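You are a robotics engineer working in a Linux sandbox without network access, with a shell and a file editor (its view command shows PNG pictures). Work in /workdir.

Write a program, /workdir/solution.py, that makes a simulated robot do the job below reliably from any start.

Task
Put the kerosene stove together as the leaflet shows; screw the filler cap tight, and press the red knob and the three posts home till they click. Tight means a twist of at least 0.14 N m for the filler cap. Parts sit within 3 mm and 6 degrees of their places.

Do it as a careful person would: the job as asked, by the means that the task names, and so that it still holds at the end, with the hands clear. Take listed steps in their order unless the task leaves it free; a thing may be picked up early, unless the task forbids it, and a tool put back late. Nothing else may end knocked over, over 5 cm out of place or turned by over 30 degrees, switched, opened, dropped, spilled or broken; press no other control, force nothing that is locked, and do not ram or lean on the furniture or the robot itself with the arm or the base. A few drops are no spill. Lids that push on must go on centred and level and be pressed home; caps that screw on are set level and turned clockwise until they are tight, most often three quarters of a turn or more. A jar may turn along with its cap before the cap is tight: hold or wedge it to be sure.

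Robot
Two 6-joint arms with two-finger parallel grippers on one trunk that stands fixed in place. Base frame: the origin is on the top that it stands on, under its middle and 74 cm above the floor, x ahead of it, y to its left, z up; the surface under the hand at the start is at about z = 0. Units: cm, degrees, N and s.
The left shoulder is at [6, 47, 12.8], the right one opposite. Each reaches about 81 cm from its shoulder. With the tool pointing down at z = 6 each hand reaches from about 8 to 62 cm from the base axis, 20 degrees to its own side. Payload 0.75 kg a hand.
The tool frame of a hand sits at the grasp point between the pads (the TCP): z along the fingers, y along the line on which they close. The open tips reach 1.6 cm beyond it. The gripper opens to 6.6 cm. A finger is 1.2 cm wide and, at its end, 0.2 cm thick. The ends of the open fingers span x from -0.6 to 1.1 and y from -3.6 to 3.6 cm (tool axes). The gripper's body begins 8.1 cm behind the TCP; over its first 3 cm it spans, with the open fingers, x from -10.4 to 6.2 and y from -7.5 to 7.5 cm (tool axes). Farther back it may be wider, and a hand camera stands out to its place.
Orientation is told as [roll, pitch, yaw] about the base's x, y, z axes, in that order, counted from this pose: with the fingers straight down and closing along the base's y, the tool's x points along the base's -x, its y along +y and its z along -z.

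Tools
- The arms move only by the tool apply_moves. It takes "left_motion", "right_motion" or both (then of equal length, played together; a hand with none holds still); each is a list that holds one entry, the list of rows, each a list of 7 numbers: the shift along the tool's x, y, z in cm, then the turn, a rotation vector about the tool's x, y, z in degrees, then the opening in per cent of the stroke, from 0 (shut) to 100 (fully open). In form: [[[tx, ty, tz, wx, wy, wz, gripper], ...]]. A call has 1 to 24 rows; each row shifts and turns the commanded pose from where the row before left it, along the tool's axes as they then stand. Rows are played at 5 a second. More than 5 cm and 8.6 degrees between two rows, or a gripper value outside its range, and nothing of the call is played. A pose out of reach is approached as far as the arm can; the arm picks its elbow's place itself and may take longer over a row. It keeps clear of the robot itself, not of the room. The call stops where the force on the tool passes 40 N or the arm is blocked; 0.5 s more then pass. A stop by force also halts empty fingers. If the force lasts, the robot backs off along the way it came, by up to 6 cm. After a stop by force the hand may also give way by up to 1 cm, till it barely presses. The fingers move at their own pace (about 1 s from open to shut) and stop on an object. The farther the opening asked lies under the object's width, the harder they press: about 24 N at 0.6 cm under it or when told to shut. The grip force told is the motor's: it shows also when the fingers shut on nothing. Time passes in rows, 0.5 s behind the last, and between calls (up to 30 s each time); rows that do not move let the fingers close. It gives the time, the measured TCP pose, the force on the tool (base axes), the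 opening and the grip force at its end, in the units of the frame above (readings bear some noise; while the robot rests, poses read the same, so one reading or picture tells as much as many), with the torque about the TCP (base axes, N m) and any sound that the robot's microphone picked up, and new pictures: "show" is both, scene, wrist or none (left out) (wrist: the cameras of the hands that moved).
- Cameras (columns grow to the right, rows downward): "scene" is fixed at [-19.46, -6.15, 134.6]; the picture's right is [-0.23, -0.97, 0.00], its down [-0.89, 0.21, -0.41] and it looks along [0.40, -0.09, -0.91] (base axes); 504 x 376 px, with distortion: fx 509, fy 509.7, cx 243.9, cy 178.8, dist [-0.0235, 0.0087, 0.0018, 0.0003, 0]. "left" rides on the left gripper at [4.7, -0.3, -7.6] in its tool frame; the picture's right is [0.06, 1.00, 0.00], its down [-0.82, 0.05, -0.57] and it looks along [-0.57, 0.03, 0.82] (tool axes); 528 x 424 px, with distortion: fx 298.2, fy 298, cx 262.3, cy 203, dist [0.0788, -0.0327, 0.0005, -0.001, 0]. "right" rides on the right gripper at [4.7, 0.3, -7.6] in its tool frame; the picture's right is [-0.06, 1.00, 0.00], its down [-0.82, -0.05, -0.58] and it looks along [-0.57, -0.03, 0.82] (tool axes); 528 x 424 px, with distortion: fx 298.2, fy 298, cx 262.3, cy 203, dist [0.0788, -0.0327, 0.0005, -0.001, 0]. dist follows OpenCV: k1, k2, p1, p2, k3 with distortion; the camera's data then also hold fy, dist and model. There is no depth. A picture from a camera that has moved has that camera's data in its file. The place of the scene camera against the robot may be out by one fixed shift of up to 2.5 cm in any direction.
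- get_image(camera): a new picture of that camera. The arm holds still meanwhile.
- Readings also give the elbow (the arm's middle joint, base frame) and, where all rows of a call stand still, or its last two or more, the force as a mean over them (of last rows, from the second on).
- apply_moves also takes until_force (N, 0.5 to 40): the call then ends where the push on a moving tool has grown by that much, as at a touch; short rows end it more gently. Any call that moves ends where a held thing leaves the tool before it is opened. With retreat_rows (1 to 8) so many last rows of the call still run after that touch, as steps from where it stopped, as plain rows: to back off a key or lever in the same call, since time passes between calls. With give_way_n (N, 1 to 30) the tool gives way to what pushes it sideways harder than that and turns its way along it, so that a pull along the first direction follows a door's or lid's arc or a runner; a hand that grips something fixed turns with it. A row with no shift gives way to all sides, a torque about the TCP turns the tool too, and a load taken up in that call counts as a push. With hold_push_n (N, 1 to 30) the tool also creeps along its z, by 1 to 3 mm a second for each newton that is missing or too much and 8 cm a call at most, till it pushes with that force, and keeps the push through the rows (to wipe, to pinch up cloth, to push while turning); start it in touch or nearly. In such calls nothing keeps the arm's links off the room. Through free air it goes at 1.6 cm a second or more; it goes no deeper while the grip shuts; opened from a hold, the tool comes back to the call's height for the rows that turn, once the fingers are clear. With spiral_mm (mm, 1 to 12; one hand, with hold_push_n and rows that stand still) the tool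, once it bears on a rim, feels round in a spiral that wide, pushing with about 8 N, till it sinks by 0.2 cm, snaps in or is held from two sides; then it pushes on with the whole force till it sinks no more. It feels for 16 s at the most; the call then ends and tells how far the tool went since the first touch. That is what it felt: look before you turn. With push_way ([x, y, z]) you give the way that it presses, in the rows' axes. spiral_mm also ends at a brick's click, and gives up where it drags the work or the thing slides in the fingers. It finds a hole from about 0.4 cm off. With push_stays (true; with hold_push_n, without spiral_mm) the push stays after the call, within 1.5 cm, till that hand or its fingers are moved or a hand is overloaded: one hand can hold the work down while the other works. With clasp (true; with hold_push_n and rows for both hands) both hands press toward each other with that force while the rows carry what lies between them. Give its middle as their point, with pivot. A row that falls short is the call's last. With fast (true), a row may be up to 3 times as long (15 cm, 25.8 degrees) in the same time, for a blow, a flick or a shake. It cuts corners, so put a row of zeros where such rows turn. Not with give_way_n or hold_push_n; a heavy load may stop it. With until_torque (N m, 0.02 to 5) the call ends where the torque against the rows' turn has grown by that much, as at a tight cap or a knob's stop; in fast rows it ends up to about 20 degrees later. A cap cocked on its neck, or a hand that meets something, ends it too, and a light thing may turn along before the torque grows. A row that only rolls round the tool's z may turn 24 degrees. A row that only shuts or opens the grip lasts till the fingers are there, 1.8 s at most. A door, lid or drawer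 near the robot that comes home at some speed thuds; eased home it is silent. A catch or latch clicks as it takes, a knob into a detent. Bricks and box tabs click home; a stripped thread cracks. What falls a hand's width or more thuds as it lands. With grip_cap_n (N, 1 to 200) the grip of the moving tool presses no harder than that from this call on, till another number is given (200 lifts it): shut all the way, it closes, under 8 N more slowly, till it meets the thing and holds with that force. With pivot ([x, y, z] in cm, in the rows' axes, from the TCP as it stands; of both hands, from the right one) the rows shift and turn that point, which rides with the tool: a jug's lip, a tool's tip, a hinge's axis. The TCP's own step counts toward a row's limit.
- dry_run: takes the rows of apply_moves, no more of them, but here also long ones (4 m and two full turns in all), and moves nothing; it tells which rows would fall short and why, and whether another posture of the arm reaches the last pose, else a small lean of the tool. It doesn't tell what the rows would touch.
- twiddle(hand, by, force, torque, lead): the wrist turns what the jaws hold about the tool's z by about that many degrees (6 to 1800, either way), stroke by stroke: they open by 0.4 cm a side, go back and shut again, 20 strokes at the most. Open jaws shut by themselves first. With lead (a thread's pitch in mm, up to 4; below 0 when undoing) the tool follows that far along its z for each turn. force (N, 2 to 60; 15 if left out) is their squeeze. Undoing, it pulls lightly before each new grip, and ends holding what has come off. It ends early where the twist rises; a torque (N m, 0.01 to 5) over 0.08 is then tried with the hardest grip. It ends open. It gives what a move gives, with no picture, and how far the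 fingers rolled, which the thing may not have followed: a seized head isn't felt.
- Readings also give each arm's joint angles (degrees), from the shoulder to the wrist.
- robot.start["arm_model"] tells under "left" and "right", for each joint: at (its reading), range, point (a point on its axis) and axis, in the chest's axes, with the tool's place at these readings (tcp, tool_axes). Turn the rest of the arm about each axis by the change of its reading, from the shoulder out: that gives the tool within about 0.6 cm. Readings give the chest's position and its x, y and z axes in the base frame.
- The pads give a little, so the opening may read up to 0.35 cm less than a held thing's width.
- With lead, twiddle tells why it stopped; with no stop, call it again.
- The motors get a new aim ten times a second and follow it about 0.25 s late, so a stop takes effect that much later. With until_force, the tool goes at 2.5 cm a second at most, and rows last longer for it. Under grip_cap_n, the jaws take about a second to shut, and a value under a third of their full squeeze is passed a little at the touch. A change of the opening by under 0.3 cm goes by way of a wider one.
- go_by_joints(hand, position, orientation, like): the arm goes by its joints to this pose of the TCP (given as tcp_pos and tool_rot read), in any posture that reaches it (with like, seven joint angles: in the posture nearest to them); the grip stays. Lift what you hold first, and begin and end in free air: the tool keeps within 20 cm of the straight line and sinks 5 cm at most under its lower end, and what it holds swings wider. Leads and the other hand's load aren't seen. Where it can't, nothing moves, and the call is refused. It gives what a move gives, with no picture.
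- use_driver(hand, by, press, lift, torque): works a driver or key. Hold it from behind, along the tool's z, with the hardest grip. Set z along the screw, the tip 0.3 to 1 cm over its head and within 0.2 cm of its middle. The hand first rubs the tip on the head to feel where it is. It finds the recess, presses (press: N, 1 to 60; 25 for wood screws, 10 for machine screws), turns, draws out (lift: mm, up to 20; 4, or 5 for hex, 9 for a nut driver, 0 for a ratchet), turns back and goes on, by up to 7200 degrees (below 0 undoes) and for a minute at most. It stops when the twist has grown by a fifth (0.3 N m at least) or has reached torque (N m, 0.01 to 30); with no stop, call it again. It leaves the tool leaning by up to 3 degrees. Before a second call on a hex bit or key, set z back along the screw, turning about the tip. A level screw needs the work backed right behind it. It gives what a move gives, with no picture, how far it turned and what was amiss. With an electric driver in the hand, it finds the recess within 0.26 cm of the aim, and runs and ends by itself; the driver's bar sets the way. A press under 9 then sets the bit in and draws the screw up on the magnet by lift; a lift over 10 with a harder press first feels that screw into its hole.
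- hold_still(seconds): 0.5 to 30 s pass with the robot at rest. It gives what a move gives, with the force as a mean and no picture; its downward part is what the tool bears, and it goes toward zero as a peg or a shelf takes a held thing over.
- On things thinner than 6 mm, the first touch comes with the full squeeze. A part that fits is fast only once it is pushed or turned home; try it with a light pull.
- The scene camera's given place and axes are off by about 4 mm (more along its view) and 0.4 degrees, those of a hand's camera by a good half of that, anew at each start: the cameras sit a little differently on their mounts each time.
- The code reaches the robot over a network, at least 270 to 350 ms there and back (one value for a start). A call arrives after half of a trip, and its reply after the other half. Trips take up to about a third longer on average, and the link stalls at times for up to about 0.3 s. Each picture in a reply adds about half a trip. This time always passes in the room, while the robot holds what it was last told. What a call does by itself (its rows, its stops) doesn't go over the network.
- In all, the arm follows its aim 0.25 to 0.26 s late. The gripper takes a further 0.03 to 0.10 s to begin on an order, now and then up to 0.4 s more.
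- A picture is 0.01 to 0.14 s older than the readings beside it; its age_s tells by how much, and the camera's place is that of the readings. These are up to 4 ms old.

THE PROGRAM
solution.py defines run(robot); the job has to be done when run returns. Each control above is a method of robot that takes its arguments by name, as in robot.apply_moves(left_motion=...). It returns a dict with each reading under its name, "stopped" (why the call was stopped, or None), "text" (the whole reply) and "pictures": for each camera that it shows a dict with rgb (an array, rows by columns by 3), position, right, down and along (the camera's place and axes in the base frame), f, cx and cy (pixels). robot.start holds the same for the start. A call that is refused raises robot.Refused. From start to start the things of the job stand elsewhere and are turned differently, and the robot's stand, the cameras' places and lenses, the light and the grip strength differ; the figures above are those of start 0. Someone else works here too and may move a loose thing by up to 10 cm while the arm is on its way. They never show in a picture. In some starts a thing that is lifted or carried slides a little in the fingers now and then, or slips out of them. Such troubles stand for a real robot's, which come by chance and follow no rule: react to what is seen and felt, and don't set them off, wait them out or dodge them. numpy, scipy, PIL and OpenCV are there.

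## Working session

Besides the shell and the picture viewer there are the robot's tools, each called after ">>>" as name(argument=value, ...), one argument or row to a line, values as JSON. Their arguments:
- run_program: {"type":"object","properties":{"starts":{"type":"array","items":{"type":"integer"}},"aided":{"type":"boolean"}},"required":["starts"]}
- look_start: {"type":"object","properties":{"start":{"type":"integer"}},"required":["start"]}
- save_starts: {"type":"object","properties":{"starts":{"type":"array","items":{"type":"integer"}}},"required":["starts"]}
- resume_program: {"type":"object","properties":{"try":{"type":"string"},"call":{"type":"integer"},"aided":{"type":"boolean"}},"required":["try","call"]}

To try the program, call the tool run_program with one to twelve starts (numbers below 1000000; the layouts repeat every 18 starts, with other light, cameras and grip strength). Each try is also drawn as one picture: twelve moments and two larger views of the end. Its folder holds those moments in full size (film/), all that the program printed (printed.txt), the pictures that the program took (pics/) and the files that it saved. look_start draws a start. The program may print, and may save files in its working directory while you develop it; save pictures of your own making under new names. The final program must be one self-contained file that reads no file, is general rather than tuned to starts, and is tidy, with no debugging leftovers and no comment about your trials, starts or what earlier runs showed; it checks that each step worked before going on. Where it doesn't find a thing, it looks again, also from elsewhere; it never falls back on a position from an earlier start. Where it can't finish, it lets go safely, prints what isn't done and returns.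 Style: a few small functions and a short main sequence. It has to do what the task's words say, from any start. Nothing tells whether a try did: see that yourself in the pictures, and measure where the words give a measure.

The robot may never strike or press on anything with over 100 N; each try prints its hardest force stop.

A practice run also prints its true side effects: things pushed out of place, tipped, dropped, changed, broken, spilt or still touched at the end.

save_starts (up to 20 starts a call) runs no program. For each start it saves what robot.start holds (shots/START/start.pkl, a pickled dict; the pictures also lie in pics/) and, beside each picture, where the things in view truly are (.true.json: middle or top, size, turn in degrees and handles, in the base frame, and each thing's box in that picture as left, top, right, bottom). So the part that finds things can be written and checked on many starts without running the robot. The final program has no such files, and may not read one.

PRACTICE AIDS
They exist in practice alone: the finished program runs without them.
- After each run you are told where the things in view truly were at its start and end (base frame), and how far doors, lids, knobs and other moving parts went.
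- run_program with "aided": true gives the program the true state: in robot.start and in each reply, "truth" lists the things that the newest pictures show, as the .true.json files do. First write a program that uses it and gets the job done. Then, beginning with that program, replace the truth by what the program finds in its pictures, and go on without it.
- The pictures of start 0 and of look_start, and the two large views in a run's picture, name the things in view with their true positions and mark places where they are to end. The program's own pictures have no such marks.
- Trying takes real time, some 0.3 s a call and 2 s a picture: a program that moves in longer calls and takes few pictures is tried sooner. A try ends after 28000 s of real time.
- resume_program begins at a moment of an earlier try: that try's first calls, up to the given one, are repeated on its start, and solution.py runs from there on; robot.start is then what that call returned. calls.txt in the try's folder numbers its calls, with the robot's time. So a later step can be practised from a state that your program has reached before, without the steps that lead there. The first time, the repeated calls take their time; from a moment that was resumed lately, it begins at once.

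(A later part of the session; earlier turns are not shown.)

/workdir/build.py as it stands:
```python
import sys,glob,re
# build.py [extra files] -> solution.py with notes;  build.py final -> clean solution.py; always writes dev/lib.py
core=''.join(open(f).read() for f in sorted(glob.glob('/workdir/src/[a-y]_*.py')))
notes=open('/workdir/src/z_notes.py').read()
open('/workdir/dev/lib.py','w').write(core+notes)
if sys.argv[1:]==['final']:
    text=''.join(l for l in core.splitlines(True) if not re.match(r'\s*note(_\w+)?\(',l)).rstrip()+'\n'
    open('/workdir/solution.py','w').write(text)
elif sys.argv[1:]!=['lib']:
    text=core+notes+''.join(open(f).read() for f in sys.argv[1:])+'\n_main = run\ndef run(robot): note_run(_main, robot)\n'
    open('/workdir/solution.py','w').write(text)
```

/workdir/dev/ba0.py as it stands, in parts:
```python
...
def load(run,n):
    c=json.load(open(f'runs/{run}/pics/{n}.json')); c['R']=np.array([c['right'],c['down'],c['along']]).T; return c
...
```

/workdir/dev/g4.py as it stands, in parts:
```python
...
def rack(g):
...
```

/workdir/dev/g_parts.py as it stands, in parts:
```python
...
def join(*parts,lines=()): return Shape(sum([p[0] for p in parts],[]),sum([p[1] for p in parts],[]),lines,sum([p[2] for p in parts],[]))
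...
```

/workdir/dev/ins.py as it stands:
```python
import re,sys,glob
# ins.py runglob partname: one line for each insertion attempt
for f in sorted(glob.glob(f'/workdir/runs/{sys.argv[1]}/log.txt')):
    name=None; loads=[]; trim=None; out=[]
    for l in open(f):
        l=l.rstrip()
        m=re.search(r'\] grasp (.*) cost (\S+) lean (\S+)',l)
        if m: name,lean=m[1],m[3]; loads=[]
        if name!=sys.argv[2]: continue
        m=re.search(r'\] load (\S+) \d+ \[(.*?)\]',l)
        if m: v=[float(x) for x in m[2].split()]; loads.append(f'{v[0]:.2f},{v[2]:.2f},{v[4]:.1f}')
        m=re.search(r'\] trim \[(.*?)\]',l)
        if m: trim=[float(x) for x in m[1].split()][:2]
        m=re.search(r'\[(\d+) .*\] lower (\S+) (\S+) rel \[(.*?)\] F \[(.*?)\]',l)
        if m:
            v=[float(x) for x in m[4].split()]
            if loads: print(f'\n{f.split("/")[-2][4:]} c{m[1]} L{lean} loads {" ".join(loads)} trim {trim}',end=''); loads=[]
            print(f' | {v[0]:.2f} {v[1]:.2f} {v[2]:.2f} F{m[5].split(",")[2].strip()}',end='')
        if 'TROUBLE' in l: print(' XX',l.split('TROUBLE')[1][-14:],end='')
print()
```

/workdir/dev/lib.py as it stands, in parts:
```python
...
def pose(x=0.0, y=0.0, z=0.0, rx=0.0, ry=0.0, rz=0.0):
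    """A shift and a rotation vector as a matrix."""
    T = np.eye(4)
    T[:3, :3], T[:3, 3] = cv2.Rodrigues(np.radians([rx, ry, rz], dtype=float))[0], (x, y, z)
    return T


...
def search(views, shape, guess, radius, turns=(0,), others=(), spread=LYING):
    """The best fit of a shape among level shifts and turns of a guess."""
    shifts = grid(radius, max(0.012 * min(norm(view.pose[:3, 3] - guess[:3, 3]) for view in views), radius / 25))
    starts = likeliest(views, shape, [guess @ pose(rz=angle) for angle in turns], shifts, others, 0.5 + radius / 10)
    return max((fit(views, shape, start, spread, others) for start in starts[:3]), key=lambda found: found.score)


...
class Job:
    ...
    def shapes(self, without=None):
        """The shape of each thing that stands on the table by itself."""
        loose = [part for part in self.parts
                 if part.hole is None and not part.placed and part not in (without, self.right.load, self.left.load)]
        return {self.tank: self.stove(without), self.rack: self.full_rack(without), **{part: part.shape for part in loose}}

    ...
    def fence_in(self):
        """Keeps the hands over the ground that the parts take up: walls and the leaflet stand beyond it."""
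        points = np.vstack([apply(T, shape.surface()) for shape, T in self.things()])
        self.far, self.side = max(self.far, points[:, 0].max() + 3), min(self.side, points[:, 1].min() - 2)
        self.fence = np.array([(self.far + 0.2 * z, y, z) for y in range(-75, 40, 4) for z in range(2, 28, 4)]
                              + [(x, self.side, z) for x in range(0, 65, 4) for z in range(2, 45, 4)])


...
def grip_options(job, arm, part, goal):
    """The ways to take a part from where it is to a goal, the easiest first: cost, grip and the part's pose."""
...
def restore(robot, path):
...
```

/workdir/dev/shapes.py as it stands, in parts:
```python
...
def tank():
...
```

```bash
cd /workdir && python3 dev/ins.py '014*' tube; python3 dev/ins.py '014*' knob; grep -v "   play" runs/014_start54/log.txt | sed -n '/CHECKPOINT/,$p' | grep -v -E "view|fits" | sed -n '15,70p' | cut -c1-200
```

```text
start50 c188 L8.0 loads -0.04,0.03,0.6 0.00,0.01,0.1 -0.00,0.00,0.1 trim [-0.04, 0.04] | 0.04 0.04 1.18 F1.8 | 0.07 0.03 0.20 F1.7 | 0.08 0.07 -0.04 F7.3
start50 c211 L8.0 loads -0.07,0.10,0.9 0.01,0.01,0.3 0.01,0.02,0.1 trim [-0.03, -0.0] | 0.00 0.05 1.22 F2.0 | -0.02 0.04 0.28 F1.2 | -0.03 0.04 -0.02 F8.4
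start50 c233 L24.0 loads -0.06,0.27,0.8 0.01,0.01,0.0 0.01,0.01,0.1 trim [0.03, -0.01] | -0.01 0.05 1.24 F1.9 | 0.06 0.05 0.35 F1.0 | 0.03 0.07 0.02 F5.5
start50 c261 L8.0 loads 0.01,0.02,0.1 -0.00,0.00,0.2 0.01,-0.01,-0.3 trim [0.04, -0.06] | 0.09 -0.04 1.26 F1.0 | 0.10 -0.01 0.35 F1.4 | 0.03 -0.02 -0.03 F6.2
start50 c288 L32.0 loads 0.00,0.01,0.4 0.01,0.01,0.1 0.01,0.01,0.3 trim [0.11, -0.03] | 0.05 -0.04 1.35 F1.7 | 0.12 -0.03 0.38 F1.6 | 0.10 -0.06 0.06 F6.5
start50 c319 L24.0 loads -0.11,0.24,1.2 -0.01,-0.01,0.0 -0.00,-0.00,-0.2 trim [0.0, 0.13] | 0.02 -0.07 1.33 F1.2 | 0.02 -0.07 0.40 F1.4 | 0.04 -0.03 0.04 F4.0
start51 c183 L8.0 loads -0.03,0.04,0.0 -0.01,0.01,0.9 0.01,0.01,-0.2 trim [0.05, -0.01] | 0.08 0.01 1.24 F2.3 | 0.06 0.00 0.33 F1.9 | 0.05 0.03 0.01 F9.9
start51 c209 L8.0 loads -0.05,0.10,0.3 0.01,0.02,0.1 -0.00,-0.01,-0.0 trim [0.1, 0.02] | -0.04 0.03 1.20 F1.4 | -0.01 -0.04 0.24 F0.3 | -0.04 0.02 0.00 F10.8
start51 c233 L24.0 loads -0.04,0.16,0.1 0.02,0.02,0.1 0.00,0.00,0.1 trim [0.04, -0.01] | 0.06 0.08 1.50 F7.6 XX aught on a rim
start51 c248 L24.0 loads -0.00,-0.00,-0.0 0.02,0.02,0.0 0.01,0.01,0.3 trim [-0.05, -0.02] | 0.06 -0.03 1.24 F1.4 | 0.03 -0.06 0.28 F1.8 | 0.03 -0.02 0.01 F4.6
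start51 c271 L16.0 loads -0.02,0.03,0.7 -0.01,0.00,0.2 -0.00,-0.01,-0.2 trim [-0.01, 0.06] | 0.01 -0.01 1.28 F1.0 | 0.01 -0.02 0.35 F1.4 | -0.00 -0.02 0.01 F6.7
start51 c297 L32.0 loads -0.07,0.11,0.8 0.01,0.00,-0.3 -0.00,-0.00,0.1 trim [-0.06, 0.04] | 0.05 0.00 1.32 F1.9 | 0.03 -0.01 0.39 F1.6 | 0.05 -0.02 -0.00 F5.7
start51 c322 L24.0 loads -0.12,0.14,0.5 -0.01,-0.01,0.0 0.01,0.01,0.1 trim [-0.06, 0.01] | 0.02 -0.02 1.27 F2.2 | 0.01 -0.02 0.30 F2.5 | 0.03 -0.06 -0.01 F7.9
start52 c178 L8.0 loads -0.14,0.20,0.3 -0.00,0.01,0.3 0.01,0.01,-0.2 trim [-0.04, -0.03] | 0.00 0.00 1.33 F1.5 | 0.00 0.01 0.38 F1.1 | 0.06 -0.00 0.02 F7.4
start52 c201 L8.0 loads -0.08,0.14,0.7 0.02,0.02,-0.1 0.01,0.02,0.1 trim [-0.02, -0.01] | -0.06 0.07 1.58 F7.9 XX aught on a rim
start52 c214 L8.0 loads 0.01,0.02,0.2 -0.00,-0.00,0.1 0.01,-0.00,-0.1 trim [0.05, 0.02] | -0.05 -0.02 1.21 F0.9 | -0.04 -0.03 0.33 F0.8 | -0.06 0.01 0.01 F6.6
start52 c236 L24.0 loads 0.03,-0.02,0.8 -0.01,-0.01,0.2 0.02,0.01,-0.1 trim [-0.04, 0.02] | 0.10 -0.04 1.39 F1.6 | 0.09 -0.04 0.51 F1.7 | 0.06 -0.05 0.13 F2.2
start52 c260 L16.0 loads -0.04,0.13,0.2 -0.01,-0.00,0.5 0.02,0.01,-0.4 trim [0.05, -0.03] | 0.04 -0.04 1.36 F2.3 | 0.07 -0.01 0.24 F2.8 | 0.07 -0.03 0.05 F5.9
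start52 c285 L32.0 loads -0.03,-0.00,0.9 0.01,0.00,-0.2 0.01,0.00,-0.1 trim [0.02, 0.03] | 0.02 -0.02 1.19 F1.2 | 0.03 -0.04 0.41 F2.1 | 0.02 -0.02 0.02 F6.4
start52 c309 L32.0 loads 0.03,-0.06,0.1 0.02,0.01,-0.1 0.01,0.01,0.2 trim [0.03, 0.01] | 0.10 0.03 1.09 F0.4 | 0.13 0.01 0.26 F0.5 | 0.06 -0.08 -0.01 F6.6
start53 c182 L8.0 loads -0.07,0.09,0.2 -0.01,-0.00,0.4 0.01,0.00,-0.4 trim [0.02, -0.05] | 0.03 0.06 1.24 F1.5 | 0.02 0.04 0.24 F1.6 | 0.02 0.03 -0.03 F8.9
start53 c203 L8.0 loads -0.09,0.15,0.2 0.01,0.02,0.2 0.01,0.02,-0.1 trim [0.02, -0.04] | -0.06 0.03 1.52 F5.7 XX aught on a rim
start53 c219 L8.0 loads 0.01,0.02,0.1 0.01,-0.00,-0.1 -0.00,0.01,0.0 trim [-0.03, -0.06] | -0.03 -0.00 1.32 F1.5 | -0.04 0.04 0.31 F1.3 | -0.02 0.03 -0.00 F7.8
start53 c241 L24.0 loads -0.02,0.01,0.3 0.01,0.01,0.1 0.00,0.00,0.1 trim [-0.01, -0.05] | 0.05 0.05 1.29 F0.6 | 0.02 0.07 0.42 F0.6 | 0.03 0.04 0.04 F4.4
start53 c264 L8.0 loads -0.10,0.18,0.0 0.01,0.02,0.1 0.02,0.01,-0.1 trim [-0.01, 0.02] | -0.02 0.01 1.27 F2.1 | -0.02 -0.02 0.39 F2.6 | 0.00 0.01 -0.03 F6.4
start53 c289 L24.0 loads -0.02,0.30,1.4 0.00,0.00,-0.1 0.00,0.00,0.0 trim [0.01, 0.01] | -0.01 -0.06 1.15 F1.8 | -0.01 -0.06 0.26 F2.1 | 0.02 -0.10 0.03 F8.0
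start53 c310 L16.0 loads -0.04,0.18,-0.2 0.01,0.02,0.3 0.02,0.01,-0.2 trim [0.02, 0.0] | 0.04 -0.02 1.27 F0.8 | 0.03 -0.07 0.27 F1.7 | 0.04 -0.01 -0.11 F5.7
start55 c207 L8.0 loads -0.05,0.05,0.4 -0.02,-0.01,0.5 -0.00,-0.01,-0.5 trim [0.05, -0.01] | 0.00 0.00 1.27 F1.7 | 0.00 0.01 0.28 F2.2 | 0.04 0.01 -0.03 F8.9
start55 c232 L8.0 loads -0.07,0.10,0.4 0.00,-0.00,0.3 -0.02,-0.05,-0.1 trim [0.04, 0.06] | -0.00 0.07 1.24 F1.4 | -0.02 0.08 0.31 F1.1 | -0.07 0.05 -0.05 F10.7
start55 c255 L24.0 loads 0.04,0.01,0.1 0.03,0.03,0.3 0.02,0.01,0.1 trim [0.0, 0.01] | 0.10 0.15 1.56 F9.8 XX aught on a rim
start55 c269 L24.0 loads 0.01,0.02,-0.4 0.01,0.01,0.1 0.01,-0.00,-0.2 trim [-0.04, 0.0] | 0.11 0.16 1.57 F8.1 XX aught on a rim
start55 c281 L24.0 loads 0.00,0.00,-0.7 0.01,0.01,0.0 -0.01,-0.00,0.0 trim [0.01, 0.02] | 0.03 0.03 1.24 F1.9 | 0.12 -0.03 0.21 F1.9 | 0.05 0.05 0.00 F6.4
start55 c305 L8.0 loads -0.10,0.20,-0.4 0.02,0.03,0.5 0.02,0.01,-0.1 trim [0.02, 0.03] | 0.01 -0.04 1.37 F0.7 | 0.03 -0.05 0.44 F1.3 | 0.04 0.03 -0.02 F5.3
start55 c333 L24.0 loads 0.05,-0.03,0.2 0.04,0.02,-0.0 0.00,-0.01,-0.2 trim [0.01, 0.07] | 0.08 -0.09 1.47 F4.6 XX aught on a rim
start55 c345 L24.0 loads 0.01,0.01,0.4 0.01,0.01,0.1 0.00,-0.00,-0.2 trim [-0.01, -0.02] | 0.04 -0.03 1.18 F1.5 | 0.06 -0.04 0.28 F2.7 | 0.07 0.02 -0.07 F4.2
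start55 c370 L24.0 loads 0.04,0.04,-0.2 0.03,0.02,0.1 0.01,0.00,-0.0 trim [-0.02, 0.0] | 0.07 -0.04 1.19 F1.5 | 0.06 -0.03 0.26 F1.6 | 0.05 -0.01 -0.11 F5.9

start50 c78 L0.0 loads -0.12,0.08,-0.5 -0.01,-0.01,-0.2 0.01,0.01,-0.3 trim [0.0, 0.01] | 0.05 -0.00 0.50 F1.1 | 0.09 0.02 -0.09 F9.1
start51 c78 L0.0 loads -0.06,-0.04,-1.1 -0.02,-0.04,-0.4 0.01,0.02,-0.0 trim [0.04, 0.02] | 0.04 0.01 0.55 F1.3 | 0.06 -0.01 -0.02 F4.3
start52 c78 L0.0 loads -0.04,-0.04,-1.1 -0.01,-0.01,-0.4 0.00,0.00,-0.3 trim [-0.03, 0.05] | 0.02 0.01 0.40 F1.8 | 0.10 0.02 -0.06 F10.4
start53 c78 L16.0 loads -0.12,0.02,0.4 -0.00,-0.00,0.1 -0.00,0.01,-0.1 trim [0.02, 0.04] | -0.01 0.02 0.41 F1.4 | 0.01 0.01 -0.04 F11.1 XX  joint's range XX  joint's range XX  joint's range XX  joint's range XX  joint's range XX  joint's range XX  joint's range XX  joint's range XX  joint's range XX  joint's range
start55 c78 L16.0 loads -0.02,-0.07,0.4 -0.00,-0.02,0.1 -0.00,0.01,-0.1 trim [-0.03, -0.01] | 0.10 -0.03 0.74 F10.1 XX aught on a rim
start55 c94 L16.0 loads -0.00,-0.01,-0.0 -0.00,-0.00,-0.0 -0.00,0.01,-0.0 trim [0.02, 0.07] | 0.01 -0.07 0.74 F4.8 XX aught on a rim
start55 c106 L16.0 loads -0.00,-0.01,-0.0 0.00,-0.00,0.0 -0.00,0.01,0.0 trim [0.02, -0.0] | 0.01 0.01 0.53 F2.2 | -0.01 -0.02 -0.04 F3.1
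[62 103] survey wide sleeve (array([ 40.53, -57.44]), 0)
[62 103] survey spreader (array([ 51.44, -17.21]), 0)
[62 103] survey narrow sleeve (array([44.11, 15.32]), 0)
[62 103] survey cap (array([ 17.25, -25.75]), 0)
[62 103] survey knob (array([ 18.19, -41.47]), 0)
[62 103] grasp knob cost 10.59 lean 40.0 heading -135.0 [ 18.19 -41.47   0.  ]
[62 103] TROUBLE a pose is beyond a joint's range
[67 137] grasp knob cost 10.59 lean 40.0 heading -135.0 [ 18.19 -41.47   0.  ]
[67 137] TROUBLE a pose is beyond a joint's range
[71 144] grasp knob cost 10.59 lean 40.0 heading -135.0 [ 18.19 -41.47   0.  ]
[71 144] TROUBLE a pose is beyond a joint's range
[75 151] grasp knob cost 10.59 lean 40.0 heading -135.0 [ 18.19 -41.47   0.  ]
[75 151] TROUBLE a pose is beyond a joint's range
[79 159] grasp knob cost 10.59 lean 40.0 heading -135.0 [ 18.19 -41.47   0.  ]
[79 159] TROUBLE a pose is beyond a joint's range
[83 166] grasp knob cost 10.59 lean 40.0 heading -135.0 [ 18.19 -41.47   0.  ]
[83 166] TROUBLE a pose is beyond a joint's range
[87 173] grasp knob cost 10.59 lean 40.0 heading -135.0 [ 18.19 -41.47   0.  ]
[87 173] TROUBLE a pose is beyond a joint's range
[91 180] grasp knob cost 10.59 lean 40.0 heading -135.0 [ 18.19 -41.47   0.  ]
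[91 180] TROUBLE a pose is beyond a joint's range
[95 188] grasp knob cost 10.59 lean 40.0 heading -135.0 [ 18.19 -41.47   0.  ]
[95 188] TROUBLE a pose is beyond a joint's range
[99 195] grasp knob cost 10.59 lean 40.0 heading -135.0 [ 18.19 -41.47   0.  ]
[99 195] TROUBLE a pose is beyond a joint's range
[103 204] real 192.6 cpu 43.07
```

```bash
cd /workdir && grep -v "   play" runs/014_start54/log.txt | grep -v -E "view|fits" | head -30 | cut -c1-200; echo; grep -v "stops so far" runs/014_start50/log.txt | awk -F'[[ ]' '$2>=352 && $2<=385' | cut -c1-260; echo; awk -F'[[ ]' '$2>=640 && $2<=662' runs/014_start55/log.txt | cut -c1-260
```

```text
[3 3] CHECKPOINT 3 knob
[40 59] adjust [-0.25 -0.27 -0.15  0.96 -0.04 -0.11 -0.   -0.02 -0.01 -1.61  1.12 -0.19] [ 33.25 -18.26] 1.86 rms 0.1
[43 64] adjust [-0.12 -0.14  0.02  2.66 -0.38  0.17  0.05  0.06 -0.05 -0.67 -0.11  0.3 ] [ 32.85 -17.6 ] 1.45 rms 0.22
[46 71] adjust [-0.08  0.03 -0.08  3.61 -0.38  0.36  0.14  0.14 -0.13  0.05 -0.38  0.64] [ 32.45 -17.33] 1.22 rms 0.32
[49 76] adjust [-0.01  0.1  -0.22  3.6  -0.3   0.35  0.13  0.17 -0.12  0.13 -0.34  0.63] [ 32.42 -17.28] 1.31 rms 0.36
[52 82] adjust [ 0.   -0.03 -0.    3.61 -0.46  0.33  0.09  0.13 -0.15  0.09 -0.3   0.6 ] [ 32.44 -17.28] 1.31 rms 0.42
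[55 88] adjust [ 0.01 -0.07 -0.05  3.55 -0.45  0.43  0.06  0.15 -0.09  0.02 -0.29  0.78] [ 32.49 -17.27] 1.03 rms 0.48
[59 98] adjust [ 0.   -0.03 -0.02  3.54 -0.45  0.36  0.09  0.12 -0.13  0.04 -0.34  0.64] [ 32.48 -17.31] 1.19 rms 0.51
[62 103] adjust [-0.   -0.07 -0.    3.54 -0.47  0.33  0.08  0.11 -0.11 -0.01 -0.34  0.58] [ 32.49 -17.29] 1.24 rms 0.57
[62 103] survey tank (array([ 32.51, -17.28]), 1)
[62 103] survey ring (array([ 42.6 , -39.08]), 7)
[62 103] survey rack (array([22.78,  9.  ]), -19)
[62 103] survey plate (array([47.27,  2.18]), 4)
[62 103] survey shield (array([ 26.12, -54.9 ]), 0)
[62 103] survey wide sleeve (array([ 40.53, -57.44]), 0)
[62 103] survey spreader (array([ 51.44, -17.21]), 0)
[62 103] survey narrow sleeve (array([44.11, 15.32]), 0)
[62 103] survey cap (array([ 17.25, -25.75]), 0)
[62 103] survey knob (array([ 18.19, -41.47]), 0)
[62 103] grasp knob cost 10.59 lean 40.0 heading -135.0 [ 18.19 -41.47   0.  ]
[62 103] TROUBLE a pose is beyond a joint's range
[67 137] grasp knob cost 10.59 lean 40.0 heading -135.0 [ 18.19 -41.47   0.  ]
[67 137] TROUBLE a pose is beyond a joint's range
[71 144] grasp knob cost 10.59 lean 40.0 heading -135.0 [ 18.19 -41.47   0.  ]
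[71 144] TROUBLE a pose is beyond a joint's range
[75 151] grasp knob cost 10.59 lean 40.0 heading -135.0 [ 18.19 -41.47   0.  ]
[75 151] TROUBLE a pose is beyond a joint's range
[79 159] grasp knob cost 10.59 lean 40.0 heading -135.0 [ 18.19 -41.47   0.  ]
[79 159] TROUBLE a pose is beyond a joint's range
[83 166] grasp knob cost 10.59 lean 40.0 heading -135.0 [ 18.19 -41.47   0.  ]

[352 701]    play 1 miss [ 0.    0.11  0.08 -0.29 -0.34  0.17] cm [ 0.07  0.03 -0.07] w 4.8 F [2.0, 1.9, -0.8]
[353 702]    play 2 miss [ 0.02 -0.2   0.41 -0.13 -0.33  0.38] cm [-0.06 -0.08 -0.06] w 4.8 F [-0.6, -0.3, -3.2]
[354 704]    play 3 miss [-0.07 -0.31  0.14  0.32 -0.04 -0.03] cm [-0.09 -0.04  0.1 ] w 6.6 F [-1.7, 0.2, -2.2]
[355 705] stove 0.53 282 [-0.02  0.02  0.02  0.01  0.01 -0.27]
[355 705] view 71 plate 0.53 282
[355 705] check 0.55 396 [ 0.11  0.03  0.13  0.09 -0.62 -0.09]
[355 705] view 72 check 0.55
[355 705] truth [('stove tank', 33.0, -18.1, 0.0, 0, -90.0), ('burner plate', 33.2, -18.0, 8.6, 0, -150.0)]
[355 705] CHECKPOINT 355 shield
[355 705] grasp shield cost 4.24 lean 0.0 heading -45.0 [ 21.47 -55.07   0.  ]
[357 715]    play 21 miss [-0.1   0.48 -0.55 -0.22 -0.4  -0.19] cm [ 0.39 -0.19  0.1 ] w 6.6 F [-1.5, 0.1, 0.9]
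[358 716] found 0.44 182 [ 0.09  0.14  0.    0.   -0.   -0.  ]
[358 716] view 73 pre shield 0.44
[359 718]    play 2 miss [-0.04  0.63 -0.36 -0.02 -0.42 -0.1 ] cm [ 0.31 -0.08 -0.06] w 2.03 F [1.0, -1.4, 1.7]
[360 720] TROUBLE the arm was stopped
[361 722]    play 5 miss [ 0.21 -1.54 -1.04 -0.09  1.44  0.41] cm [0.08 0.03 1.08] w 1.98 F [-0.5, -0.4, -2.4]
[362 724]    play 1 miss [ 0.03 -0.96 -0.72 -0.01  1.46  0.08] cm [-0.14  0.03  0.7 ] w 6.6 F [-1.1, -1.4, -2.3]
[363 727]    play 1 miss [-0.26 -0.47  0.25 -0.    0.22 -0.26] cm [-0.27  0.15  0.15] w 6.6 F [-2.8, 0.4, -2.5]
[365 728]    play 2 miss [ 0.09  0.06 -0.09 -0.1   0.48  0.23] cm [-0.13 -0.02  0.01] w 6.6 F [-3.6, 0.7, -1.0]
[365 728] grasp shield cost 4.18 lean 0.0 heading -45.0 [ 21.64 -55.03   0.  ]
[368 735]    play 2 miss [ 0.53 -0.57 -0.41 -0.09  0.6   0.95] cm [0.05 0.15 0.41] w 6.6 F [0.5, 0.6, 0.8]
[369 736] found 0.11 315 [ 2.04  1.62 -0.   -0.    0.    0.  ]
[369 736] view 74 pre shield 0.11
[369 736] TROUBLE the shield is not where it was
[370 739]    play 5 miss [-0.03 -1.03  0.1  -0.05  0.53 -0.11] cm [-0.3   0.03  0.31] w 6.6 F [-0.9, -0.1, -1.9]
[371 741]    play 1 miss [ 0.08 -0.34 -0.06 -0.03  0.55  0.07] cm [-0.18  0.05  0.15] w 6.6 F [1.3, -0.6, -1.0]
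[372 743]    play 1 miss [ 0.07  0.08 -0.21  0.    0.13  0.07] cm [ 0.03 -0.04  0.06] w 6.6 F [1.3, 0.4, -0.1]
[374 745]    play 2 miss [ 0.07  0.09 -0.25 -0.    0.31  0.32] cm [-0.02 -0.04  0.07] w 6.6 F [3.9, -0.3, 1.4]
[376 750]    play 14 miss [ 0.32 -0.19 -0.29 -0.1   0.53  0.48] cm [-0.16  0.12  0.27] w 6.6 F [-3.9, -0.7, -3.6]
[379 754]    play 6 miss [ 0.08  0.02 -0.31  0.03  0.35  0.04] cm [-0.05  0.03  0.16] w 6.6 F [1.1, -0.7, 1.0]
[382 758]    play 6 miss [ 0.05  0.21 -0.37 -0.21  0.32  0.17] cm [ 0.06 -0.    0.09] w 6.6 F [3.4, 2.6, 2.1]
[385 762]    play 6 miss [ 0.07 -0.64  0.37  0.02 -0.28  0.03] cm [-0.13 -0.14  0.12] w 6.6 F [1.8, 2.7, 1.8]

[640 1200] stove 0.56 1291 [-0.02 -0.04  0.05  0.05  0.02  0.11]
[640 1200] view 142 post 0.56 1291
[640 1200] check 0.66 117 [ 0.    0.02  0.01  0.26 -0.2  -0.  ]
[640 1200] view 143 check 0.66
[640 1200] truth [('stove tank', 33.0, -28.0, 0.0, 0, -90.0), ('steel post', 37.1, -35.0, 5.0, 0, 164.0)]
[640 1200] CHECKPOINT 640 ring
[640 1200] grasp ring cost 0.55 lean 8.0 heading -118.67 [ 36.37 -49.91   0.  ]
[643 1209]    play 26 miss [ 0.07  0.02  0.28 -0.19 -0.23  0.02] cm [-0.09  0.01 -0.14] w 6.6 F [-2.1, 1.1, 0.5]
[644 1210] found 0.63 167 [ 0.08 -0.11 -0.02 -0.02 -0.    0.04]
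[644 1210] view 144 pre ring 0.63
[645 1212]    play 2 miss [ 0.25 -0.01 -0.38  0.    0.23 -0.04] cm [0.2  0.07 0.17] w 6.6 F [-0.2, 0.8, 1.4]
[646 1214]    play 4 miss [ 0.04  0.14 -0.33  0.1  -0.07  0.06] cm [ 0.23 -0.03  0.08] w 6.6 F [1.0, 0.0, 1.1]
[646 1214] at grip [-0.23  0.09 -0.04 -0.12 -0.24  0.1 ]
[647 1217] closed 0.0 25.8 moved [ 0.23 -0.04  0.13  0.12  0.5   0.11]
[648 1219]    play 1 miss [-0.03 -0.03  0.02  0.44 -0.05 -0.19] cm [0.03 0.07 0.01] w 6.6 F [0.0, 1.1, -0.8]
[648 1219] TROUBLE the fingers missed the ring
[649 1221]    play 5 miss [-0.   -0.07 -0.35  0.07  0.27  0.4 ] cm [ 0.14 -0.02  0.19] w 6.6 F [-0.4, -1.4, -1.4]
[650 1223]    play 1 miss [-0.    0.01 -0.11  0.14  0.07 -0.1 ] cm [0.05 0.02 0.04] w 6.6 F [-0.7, -0.1, -0.7]
[651 1225]    play 1 miss [-0.13 -0.42 -0.09 -0.2  -0.18  0.13] cm [-0.03  0.15  0.3 ] w 6.6 F [0.3, 0.2, 0.7]
[653 1227]    play 2 miss [-0.1  -0.1  -0.08  0.11  0.23 -0.03] cm [-0.09  0.02  0.1 ] w 6.6 F [0.6, -0.2, 0.1]
[653 1227] grasp ring cost 0.54 lean 8.0 heading -118.63 [ 36.24 -49.93  -0.02]
[655 1229]    play 2 miss [-0.17  0.04 -0.26 -0.13 -0.04 -0.03] cm [ 0.13 -0.16  0.11] w 6.6 F [-1.0, -0.6, -3.1]
[656 1230] found 0.11 176 [ 1.32 -1.44 -0.    0.   -0.   -4.43]
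[656 1230] view 145 pre ring 0.11
[656 1230] TROUBLE the ring is not where it was
[657 1233]    play 5 miss [-0.05  0.07 -0.29  0.15  0.16  0.36] cm [ 0.1  -0.01  0.11] w 6.6 F [0.7, 1.1, -3.2]
[658 1235]    play 1 miss [ 0.05  0.   -0.02  0.33 -0.05 -0.13] cm [0.06 0.11 0.01] w 6.6 F [-0.5, -0.5, 0.5]
[659 1237]    play 1 miss [ 0.08  0.06  0.17  0.   -0.02 -0.02] cm [-0.02 -0.05 -0.12] w 6.6 F [1.2, 0.5, 0.6]
[661 1239]    play 2 miss [ 0.01 -0.01  0.01  0.   -0.25 -0.03] cm [ 0.08 -0.01  0.  ] w 6.6 F [-1.8, 0.2, -2.6]
```

```bash
cd /workdir && python3 - <<'EOF'
import sys; sys.path.insert(0,'dev')
import pickle,glob,json
for s in range(18):
    out={}
    for f in glob.glob(f'shots/{s}/**/*.true.json',recursive=True):
        d=json.load(open(f))
        d=d if isinstance(d,list) else d.get('things',d)
        for t in d:
            if any(k in t['name'] for k in ('knob','filler','shield')): out[t['name']]=t.get('centre',t.get('middle'))[:2]
    print(s,out)
EOF
```

```text
0 {'heat shield': [25.8, -55.5]}
1 {'heat shield': [20.3, -63.5]}
2 {'heat shield': [20.8, -59.2]}
3 {'heat shield': [21.7, -56.7]}
4 {'heat shield': [27.3, -56.7], 'filler cap': [18.6, -24.0], 'wick knob': [24.0, -31.4]}
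5 {'heat shield': [21.9, -56.8]}
6 {'heat shield': [20.7, -63.9], 'filler cap': [14.6, -35.6], 'wick knob': [23.5, -51.6]}
7 {'heat shield': [22.2, -54.9]}
8 {'heat shield': [22.6, -56.0]}
9 {'heat shield': [22.1, -55.6], 'filler cap': [18.7, -25.8], 'wick knob': [21.2, -38.2]}
10 {'heat shield': [24.8, -54.5]}
11 {'heat shield': [23.4, -56.5]}
12 {'heat shield': [20.3, -63.4], 'filler cap': [22.1, -45.6], 'wick knob': [20.3, -52.0]}
13 {'heat shield': [24.3, -55.2]}
14 {'heat shield': [21.8, -55.3]}
15 {'heat shield': [27.9, -57.9]}
16 {'heat shield': [21.1, -57.9]}
17 {'heat shield': [22.3, -57.9]}
```

```bash
cd /workdir && grep -E "survey (shield|ring)" runs/014_start50/log.txt runs/014_start55/log.txt; ls runs/014_start54 runs/014_start54/film; python3 - <<'EOF'
import cv2,numpy as np
a=cv2.imread('/workdir/runs/014_start54/pics/000_scene.png'); a=cv2.resize(a,None,fx=2.2,fy=2.2,interpolation=cv2.INTER_CUBIC)
b=[cv2.resize(cv2.imread(f'/workdir/runs/014_start50/ov/{k:03d}.jpg'),(516,414)) for k in (73,74)]
b=np.vstack(b); b=cv2.resize(b,(b.shape[1],a.shape[0]))
cv2.imwrite('/workdir/v/a.png',np.hstack([a,b]))
EOF
```

```text
runs/014_start50/log.txt:[63 106] survey ring (array([ 39.03, -39.59]), 1)
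runs/014_start50/log.txt:[63 106] survey shield (array([ 21.47, -55.07]), 0)
runs/014_start50/log.txt:[404 788] survey ring (array([ 39.03, -39.57]), 1)
runs/014_start50/log.txt:[404 788] survey shield (array([ 27.71, -58.  ]), 0)
runs/014_start55/log.txt:[62 100] survey ring (array([ 36.37, -49.91]), 1)
runs/014_start55/log.txt:[62 100] survey shield (array([ 19.34, -63.74]), 0)
runs/014_start55/log.txt:[694 1284] survey ring (array([ 31.03, -50.3 ]), 1)
runs/014_start54:
calls.txt
cp
film
film.png
log.pkl
log.txt
ov
pics
printed.txt
solution.py

runs/014_start54/film:
00_0s.png
01_14s.png
02_33s.png
03_45s.png
04_58s.png
05_70s.png
06_86s.png
07_102s.png
08_140s.png
09_157s.png
10_186s.png
11_204s.png
```

View /workdir/v/a.png

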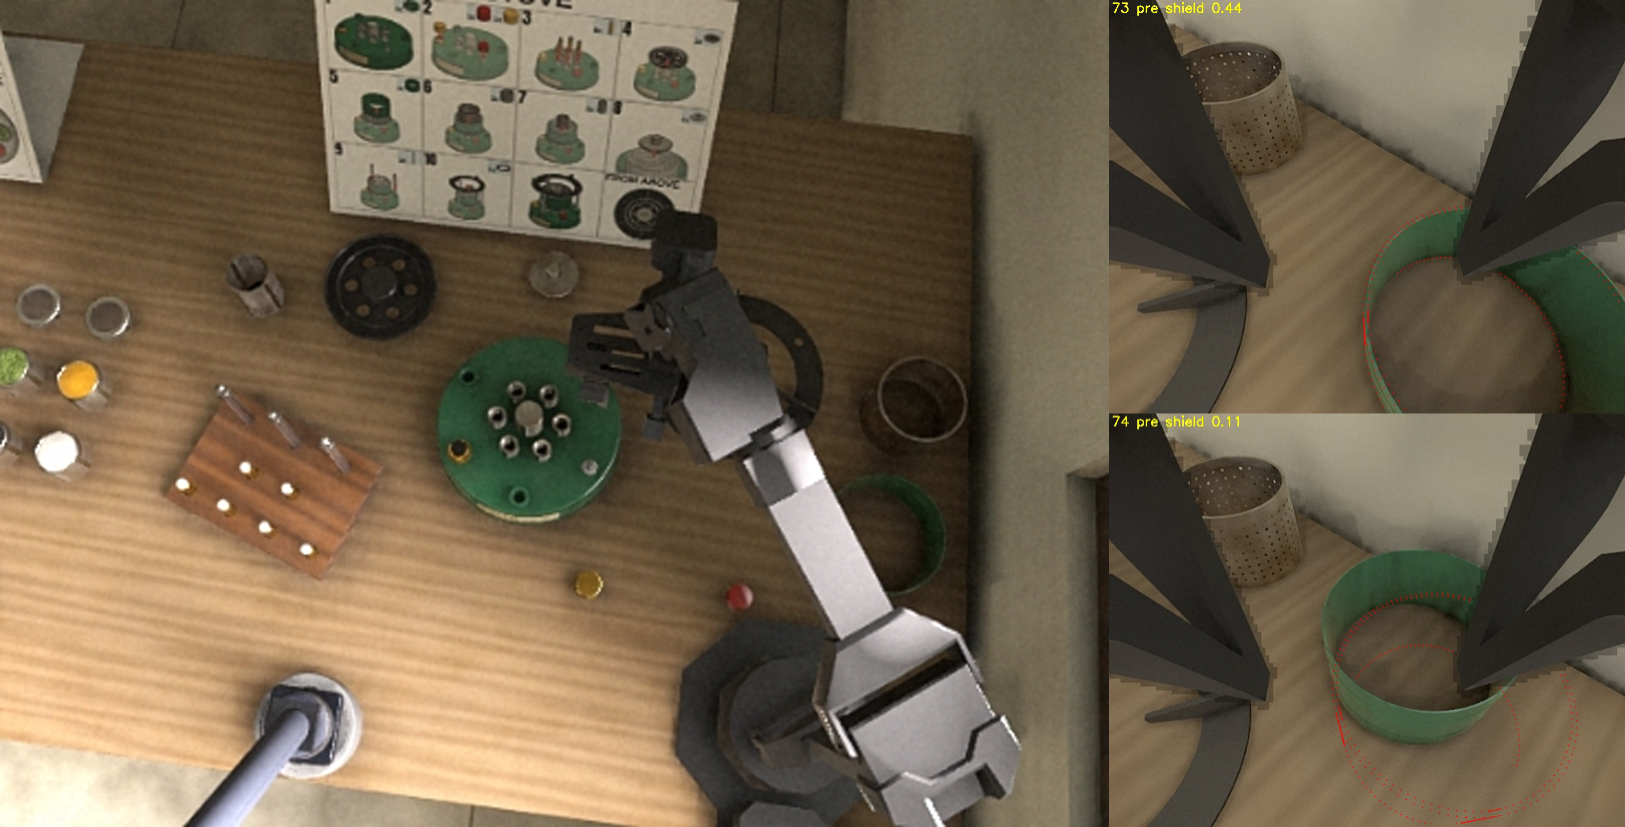

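```bash
cd /workdir && python3 - <<'EOF'
import cv2,numpy as np
ims=[cv2.imread(f'/workdir/runs/014_start54/film/{n}.png') for n in ('01_14s','07_102s')]
print([i.shape for i in ims])
cv2.imwrite('/workdir/v/a.png',np.hstack([cv2.resize(i,None,fx=900/i.shape[1],fy=900/i.shape[1],interpolation=cv2.INTER_CUBIC) for i in ims]))
EOF
```

```text
[(400, 640, 3), (400, 640, 3)]
```

View /workdir/v/a.png

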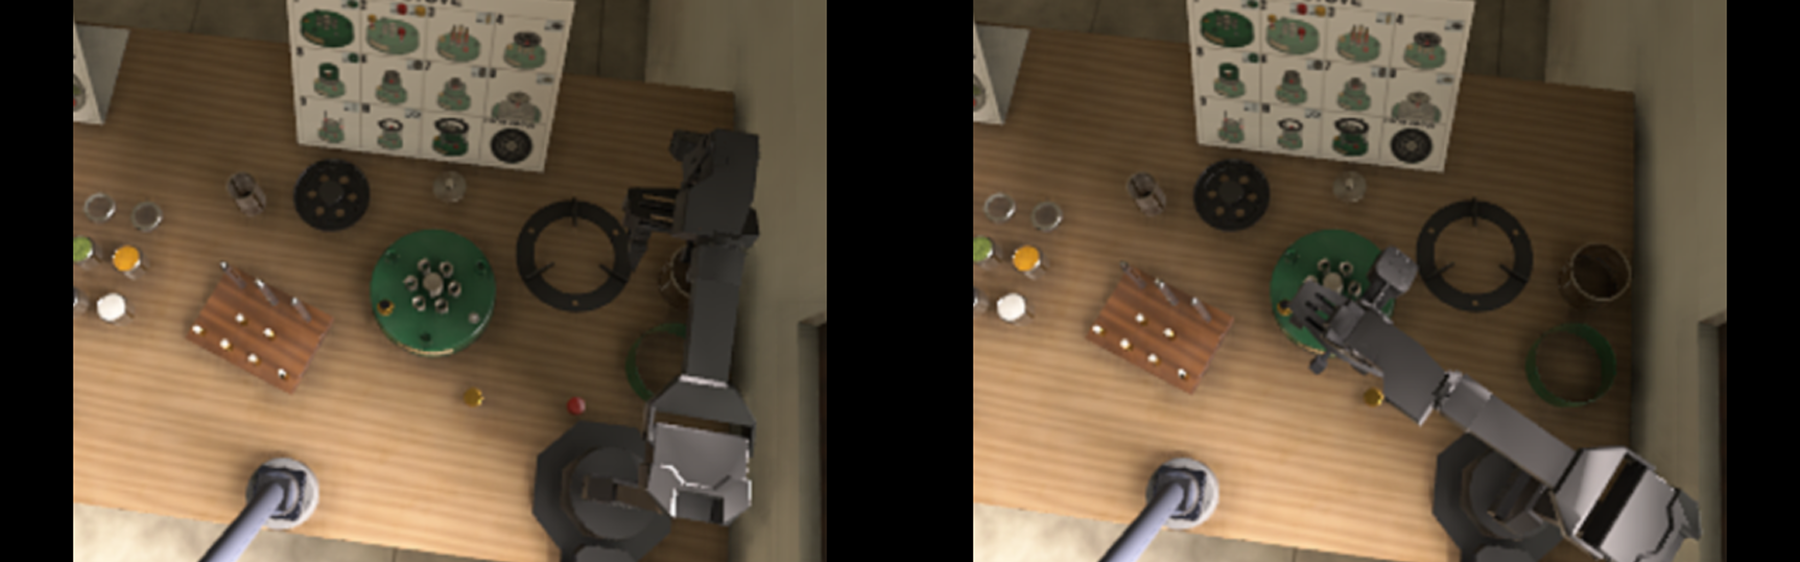

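```bash
cd /workdir
cat > dev/layouts.py <<'EOF'
# layouts(): {layout: Job as after the first survey}, from run logs
import sys,re,glob; sys.path.insert(0,'/workdir/dev')
from replay import *
def layouts():
    out={}
    for f in sorted(glob.glob('/workdir/runs/01[2-9]*/log.txt')):
        s=int(f.split('start')[1].split('/')[0]); seen={}
        for l in open(f):
            m=re.search(r'\] survey (.*) \(array\(\[(.*)\]\), (-?\d+)\)',l)
            if m: seen.setdefault(m[1],pose(*[float(x) for x in m[2].split(',')],rz=float(m[3])))
        if len(seen)==10: out[s%18]=seen
    return dict(sorted(out.items()))
def make(seen):
    job=restore(None,'/workdir/runs/014_start53/cp/3.pkl')
    for t in job.shapes(): t.pose,t.lost=seen[t.name].copy(),False
    job.fence_in(); return job
EOF
cat > dev/t_posts.py <<'EOF'
from layouts import *
L=layouts(); print(sorted(L))
for k,seen in L.items():
    job=make(seen); line=''
    for part in job.parts:
        if part.name=='post':
            part.pose=job.rack.pose@part.hole
            o=grip_options(job,job.right,part,job.tank.pose@part.seat); best={}
            for c,g,T in o:
                lean=round(np.degrees(np.arcsin(g[0,2])))
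                best.setdefault(lean,c)
            line+=' | '+' '.join(f'{l}:{best[l]:.1f}' for l in sorted(best) if l>=0 or best[l]<5)
        part.placed,part.hole=True,None
    print(k,line,flush=True)
EOF
python3 build.py lib; cd dev; time python3 t_posts.py
```

```text
[0, 1, 2, 4, 7, 8, 10, 11, 12, 13, 14, 15, 16, 17]
0  | 8:3.9 16:2.6 24:2.3 32:3.4 40:4.8 | 16:1.3 24:1.4 32:2.2 40:3.4 | 32:2.8 40:3.5
1  | -8:2.8 0:1.5 8:1.1 16:1.3 24:1.9 32:2.8 40:4.1 | -16:4.9 -8:2.5 0:0.8 8:0.4 16:0.7 24:1.3 32:2.1 40:3.5 | -8:3.3 0:2.9 8:0.8 16:0.9 24:1.4 32:2.3 40:3.7
2  | -8:2.8 0:1.8 8:1.3 16:1.5 24:2.0 32:2.9 40:4.2 | -16:4.8 -8:2.2 0:0.8 8:0.4 16:0.7 24:1.4 32:2.2 40:3.5 | -8:3.0 0:1.9 8:0.7 16:0.9 24:1.4 32:2.3 40:3.7
4  | -8:4.5 8:3.6 16:2.4 24:2.2 32:3.3 40:4.8 | -8:2.9 0:1.9 8:0.6 16:0.7 24:1.4 32:2.2 40:3.6 | 16:1.9 24:1.4 32:2.3 40:3.5
7  | -8:5.0 8:3.9 16:2.5 24:2.2 32:3.3 40:4.8 | -8:3.4 0:3.8 8:0.9 16:0.7 24:1.3 32:2.2 40:3.5 | 16:4.1 24:1.7 32:2.3 40:3.4
8  | -8:3.2 0:2.1 8:1.5 16:1.6 24:2.2 32:3.1 40:4.3 | -8:3.6 0:4.6 8:1.1 16:0.7 24:1.3 32:2.2 40:3.5 | 16:4.3 24:1.8 32:2.3 40:3.4
10  | -8:4.8 8:3.3 16:2.3 24:2.3 32:3.4 40:4.8 | 16:1.4 24:1.4 32:2.2 40:3.4 | 32:2.8 40:3.4
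11  | -8:4.5 8:3.2 16:2.4 24:2.5 32:3.7 40:5.0 | -8:4.9 8:2.2 16:1.0 24:1.5 32:2.4 40:3.5 | 24:2.3 32:2.3 40:3.4
12  | -8:2.7 0:1.5 8:1.1 16:1.3 24:1.8 32:2.8 40:4.1 | -16:4.5 -8:2.1 0:0.8 8:0.4 16:0.7 24:1.3 32:2.2 40:3.5 | -8:2.8 0:1.2 8:0.7 16:0.9 24:1.5 32:2.4 40:3.7
13  | -8:4.2 8:3.1 16:2.2 24:2.2 32:3.3 40:4.8 | -8:3.2 0:3.0 8:0.7 16:0.7 24:1.3 32:2.2 40:3.5 | 16:3.0 24:1.6 32:2.3 40:3.4
14  | 8:3.7 16:2.6 24:2.5 32:3.6 40:4.9 | 16:1.6 24:1.4 32:2.2 40:3.5 | 32:2.8 40:3.5
15  | 8:4.1 16:2.7 24:2.5 32:3.5 40:4.9 | -8:4.2 8:1.7 16:0.8 24:1.4 32:2.3 40:3.5 | 24:2.4 32:2.4 40:3.5
16  | -8:4.4 8:3.5 16:2.4 24:2.3 32:3.4 40:4.8 | -8:3.0 0:2.2 8:0.6 16:0.7 24:1.4 32:2.3 40:3.6 | 16:2.0 24:1.4 32:2.3 40:3.5
17  | -8:4.6 8:3.0 16:2.1 24:2.1 32:3.3 40:4.7 | 8:2.7 16:1.0 24:1.4 32:2.2 40:3.4 | 24:1.8 32:2.3 40:3.4
real	1m32.709s
user	1m30.571s
sys	0m0.163s
```

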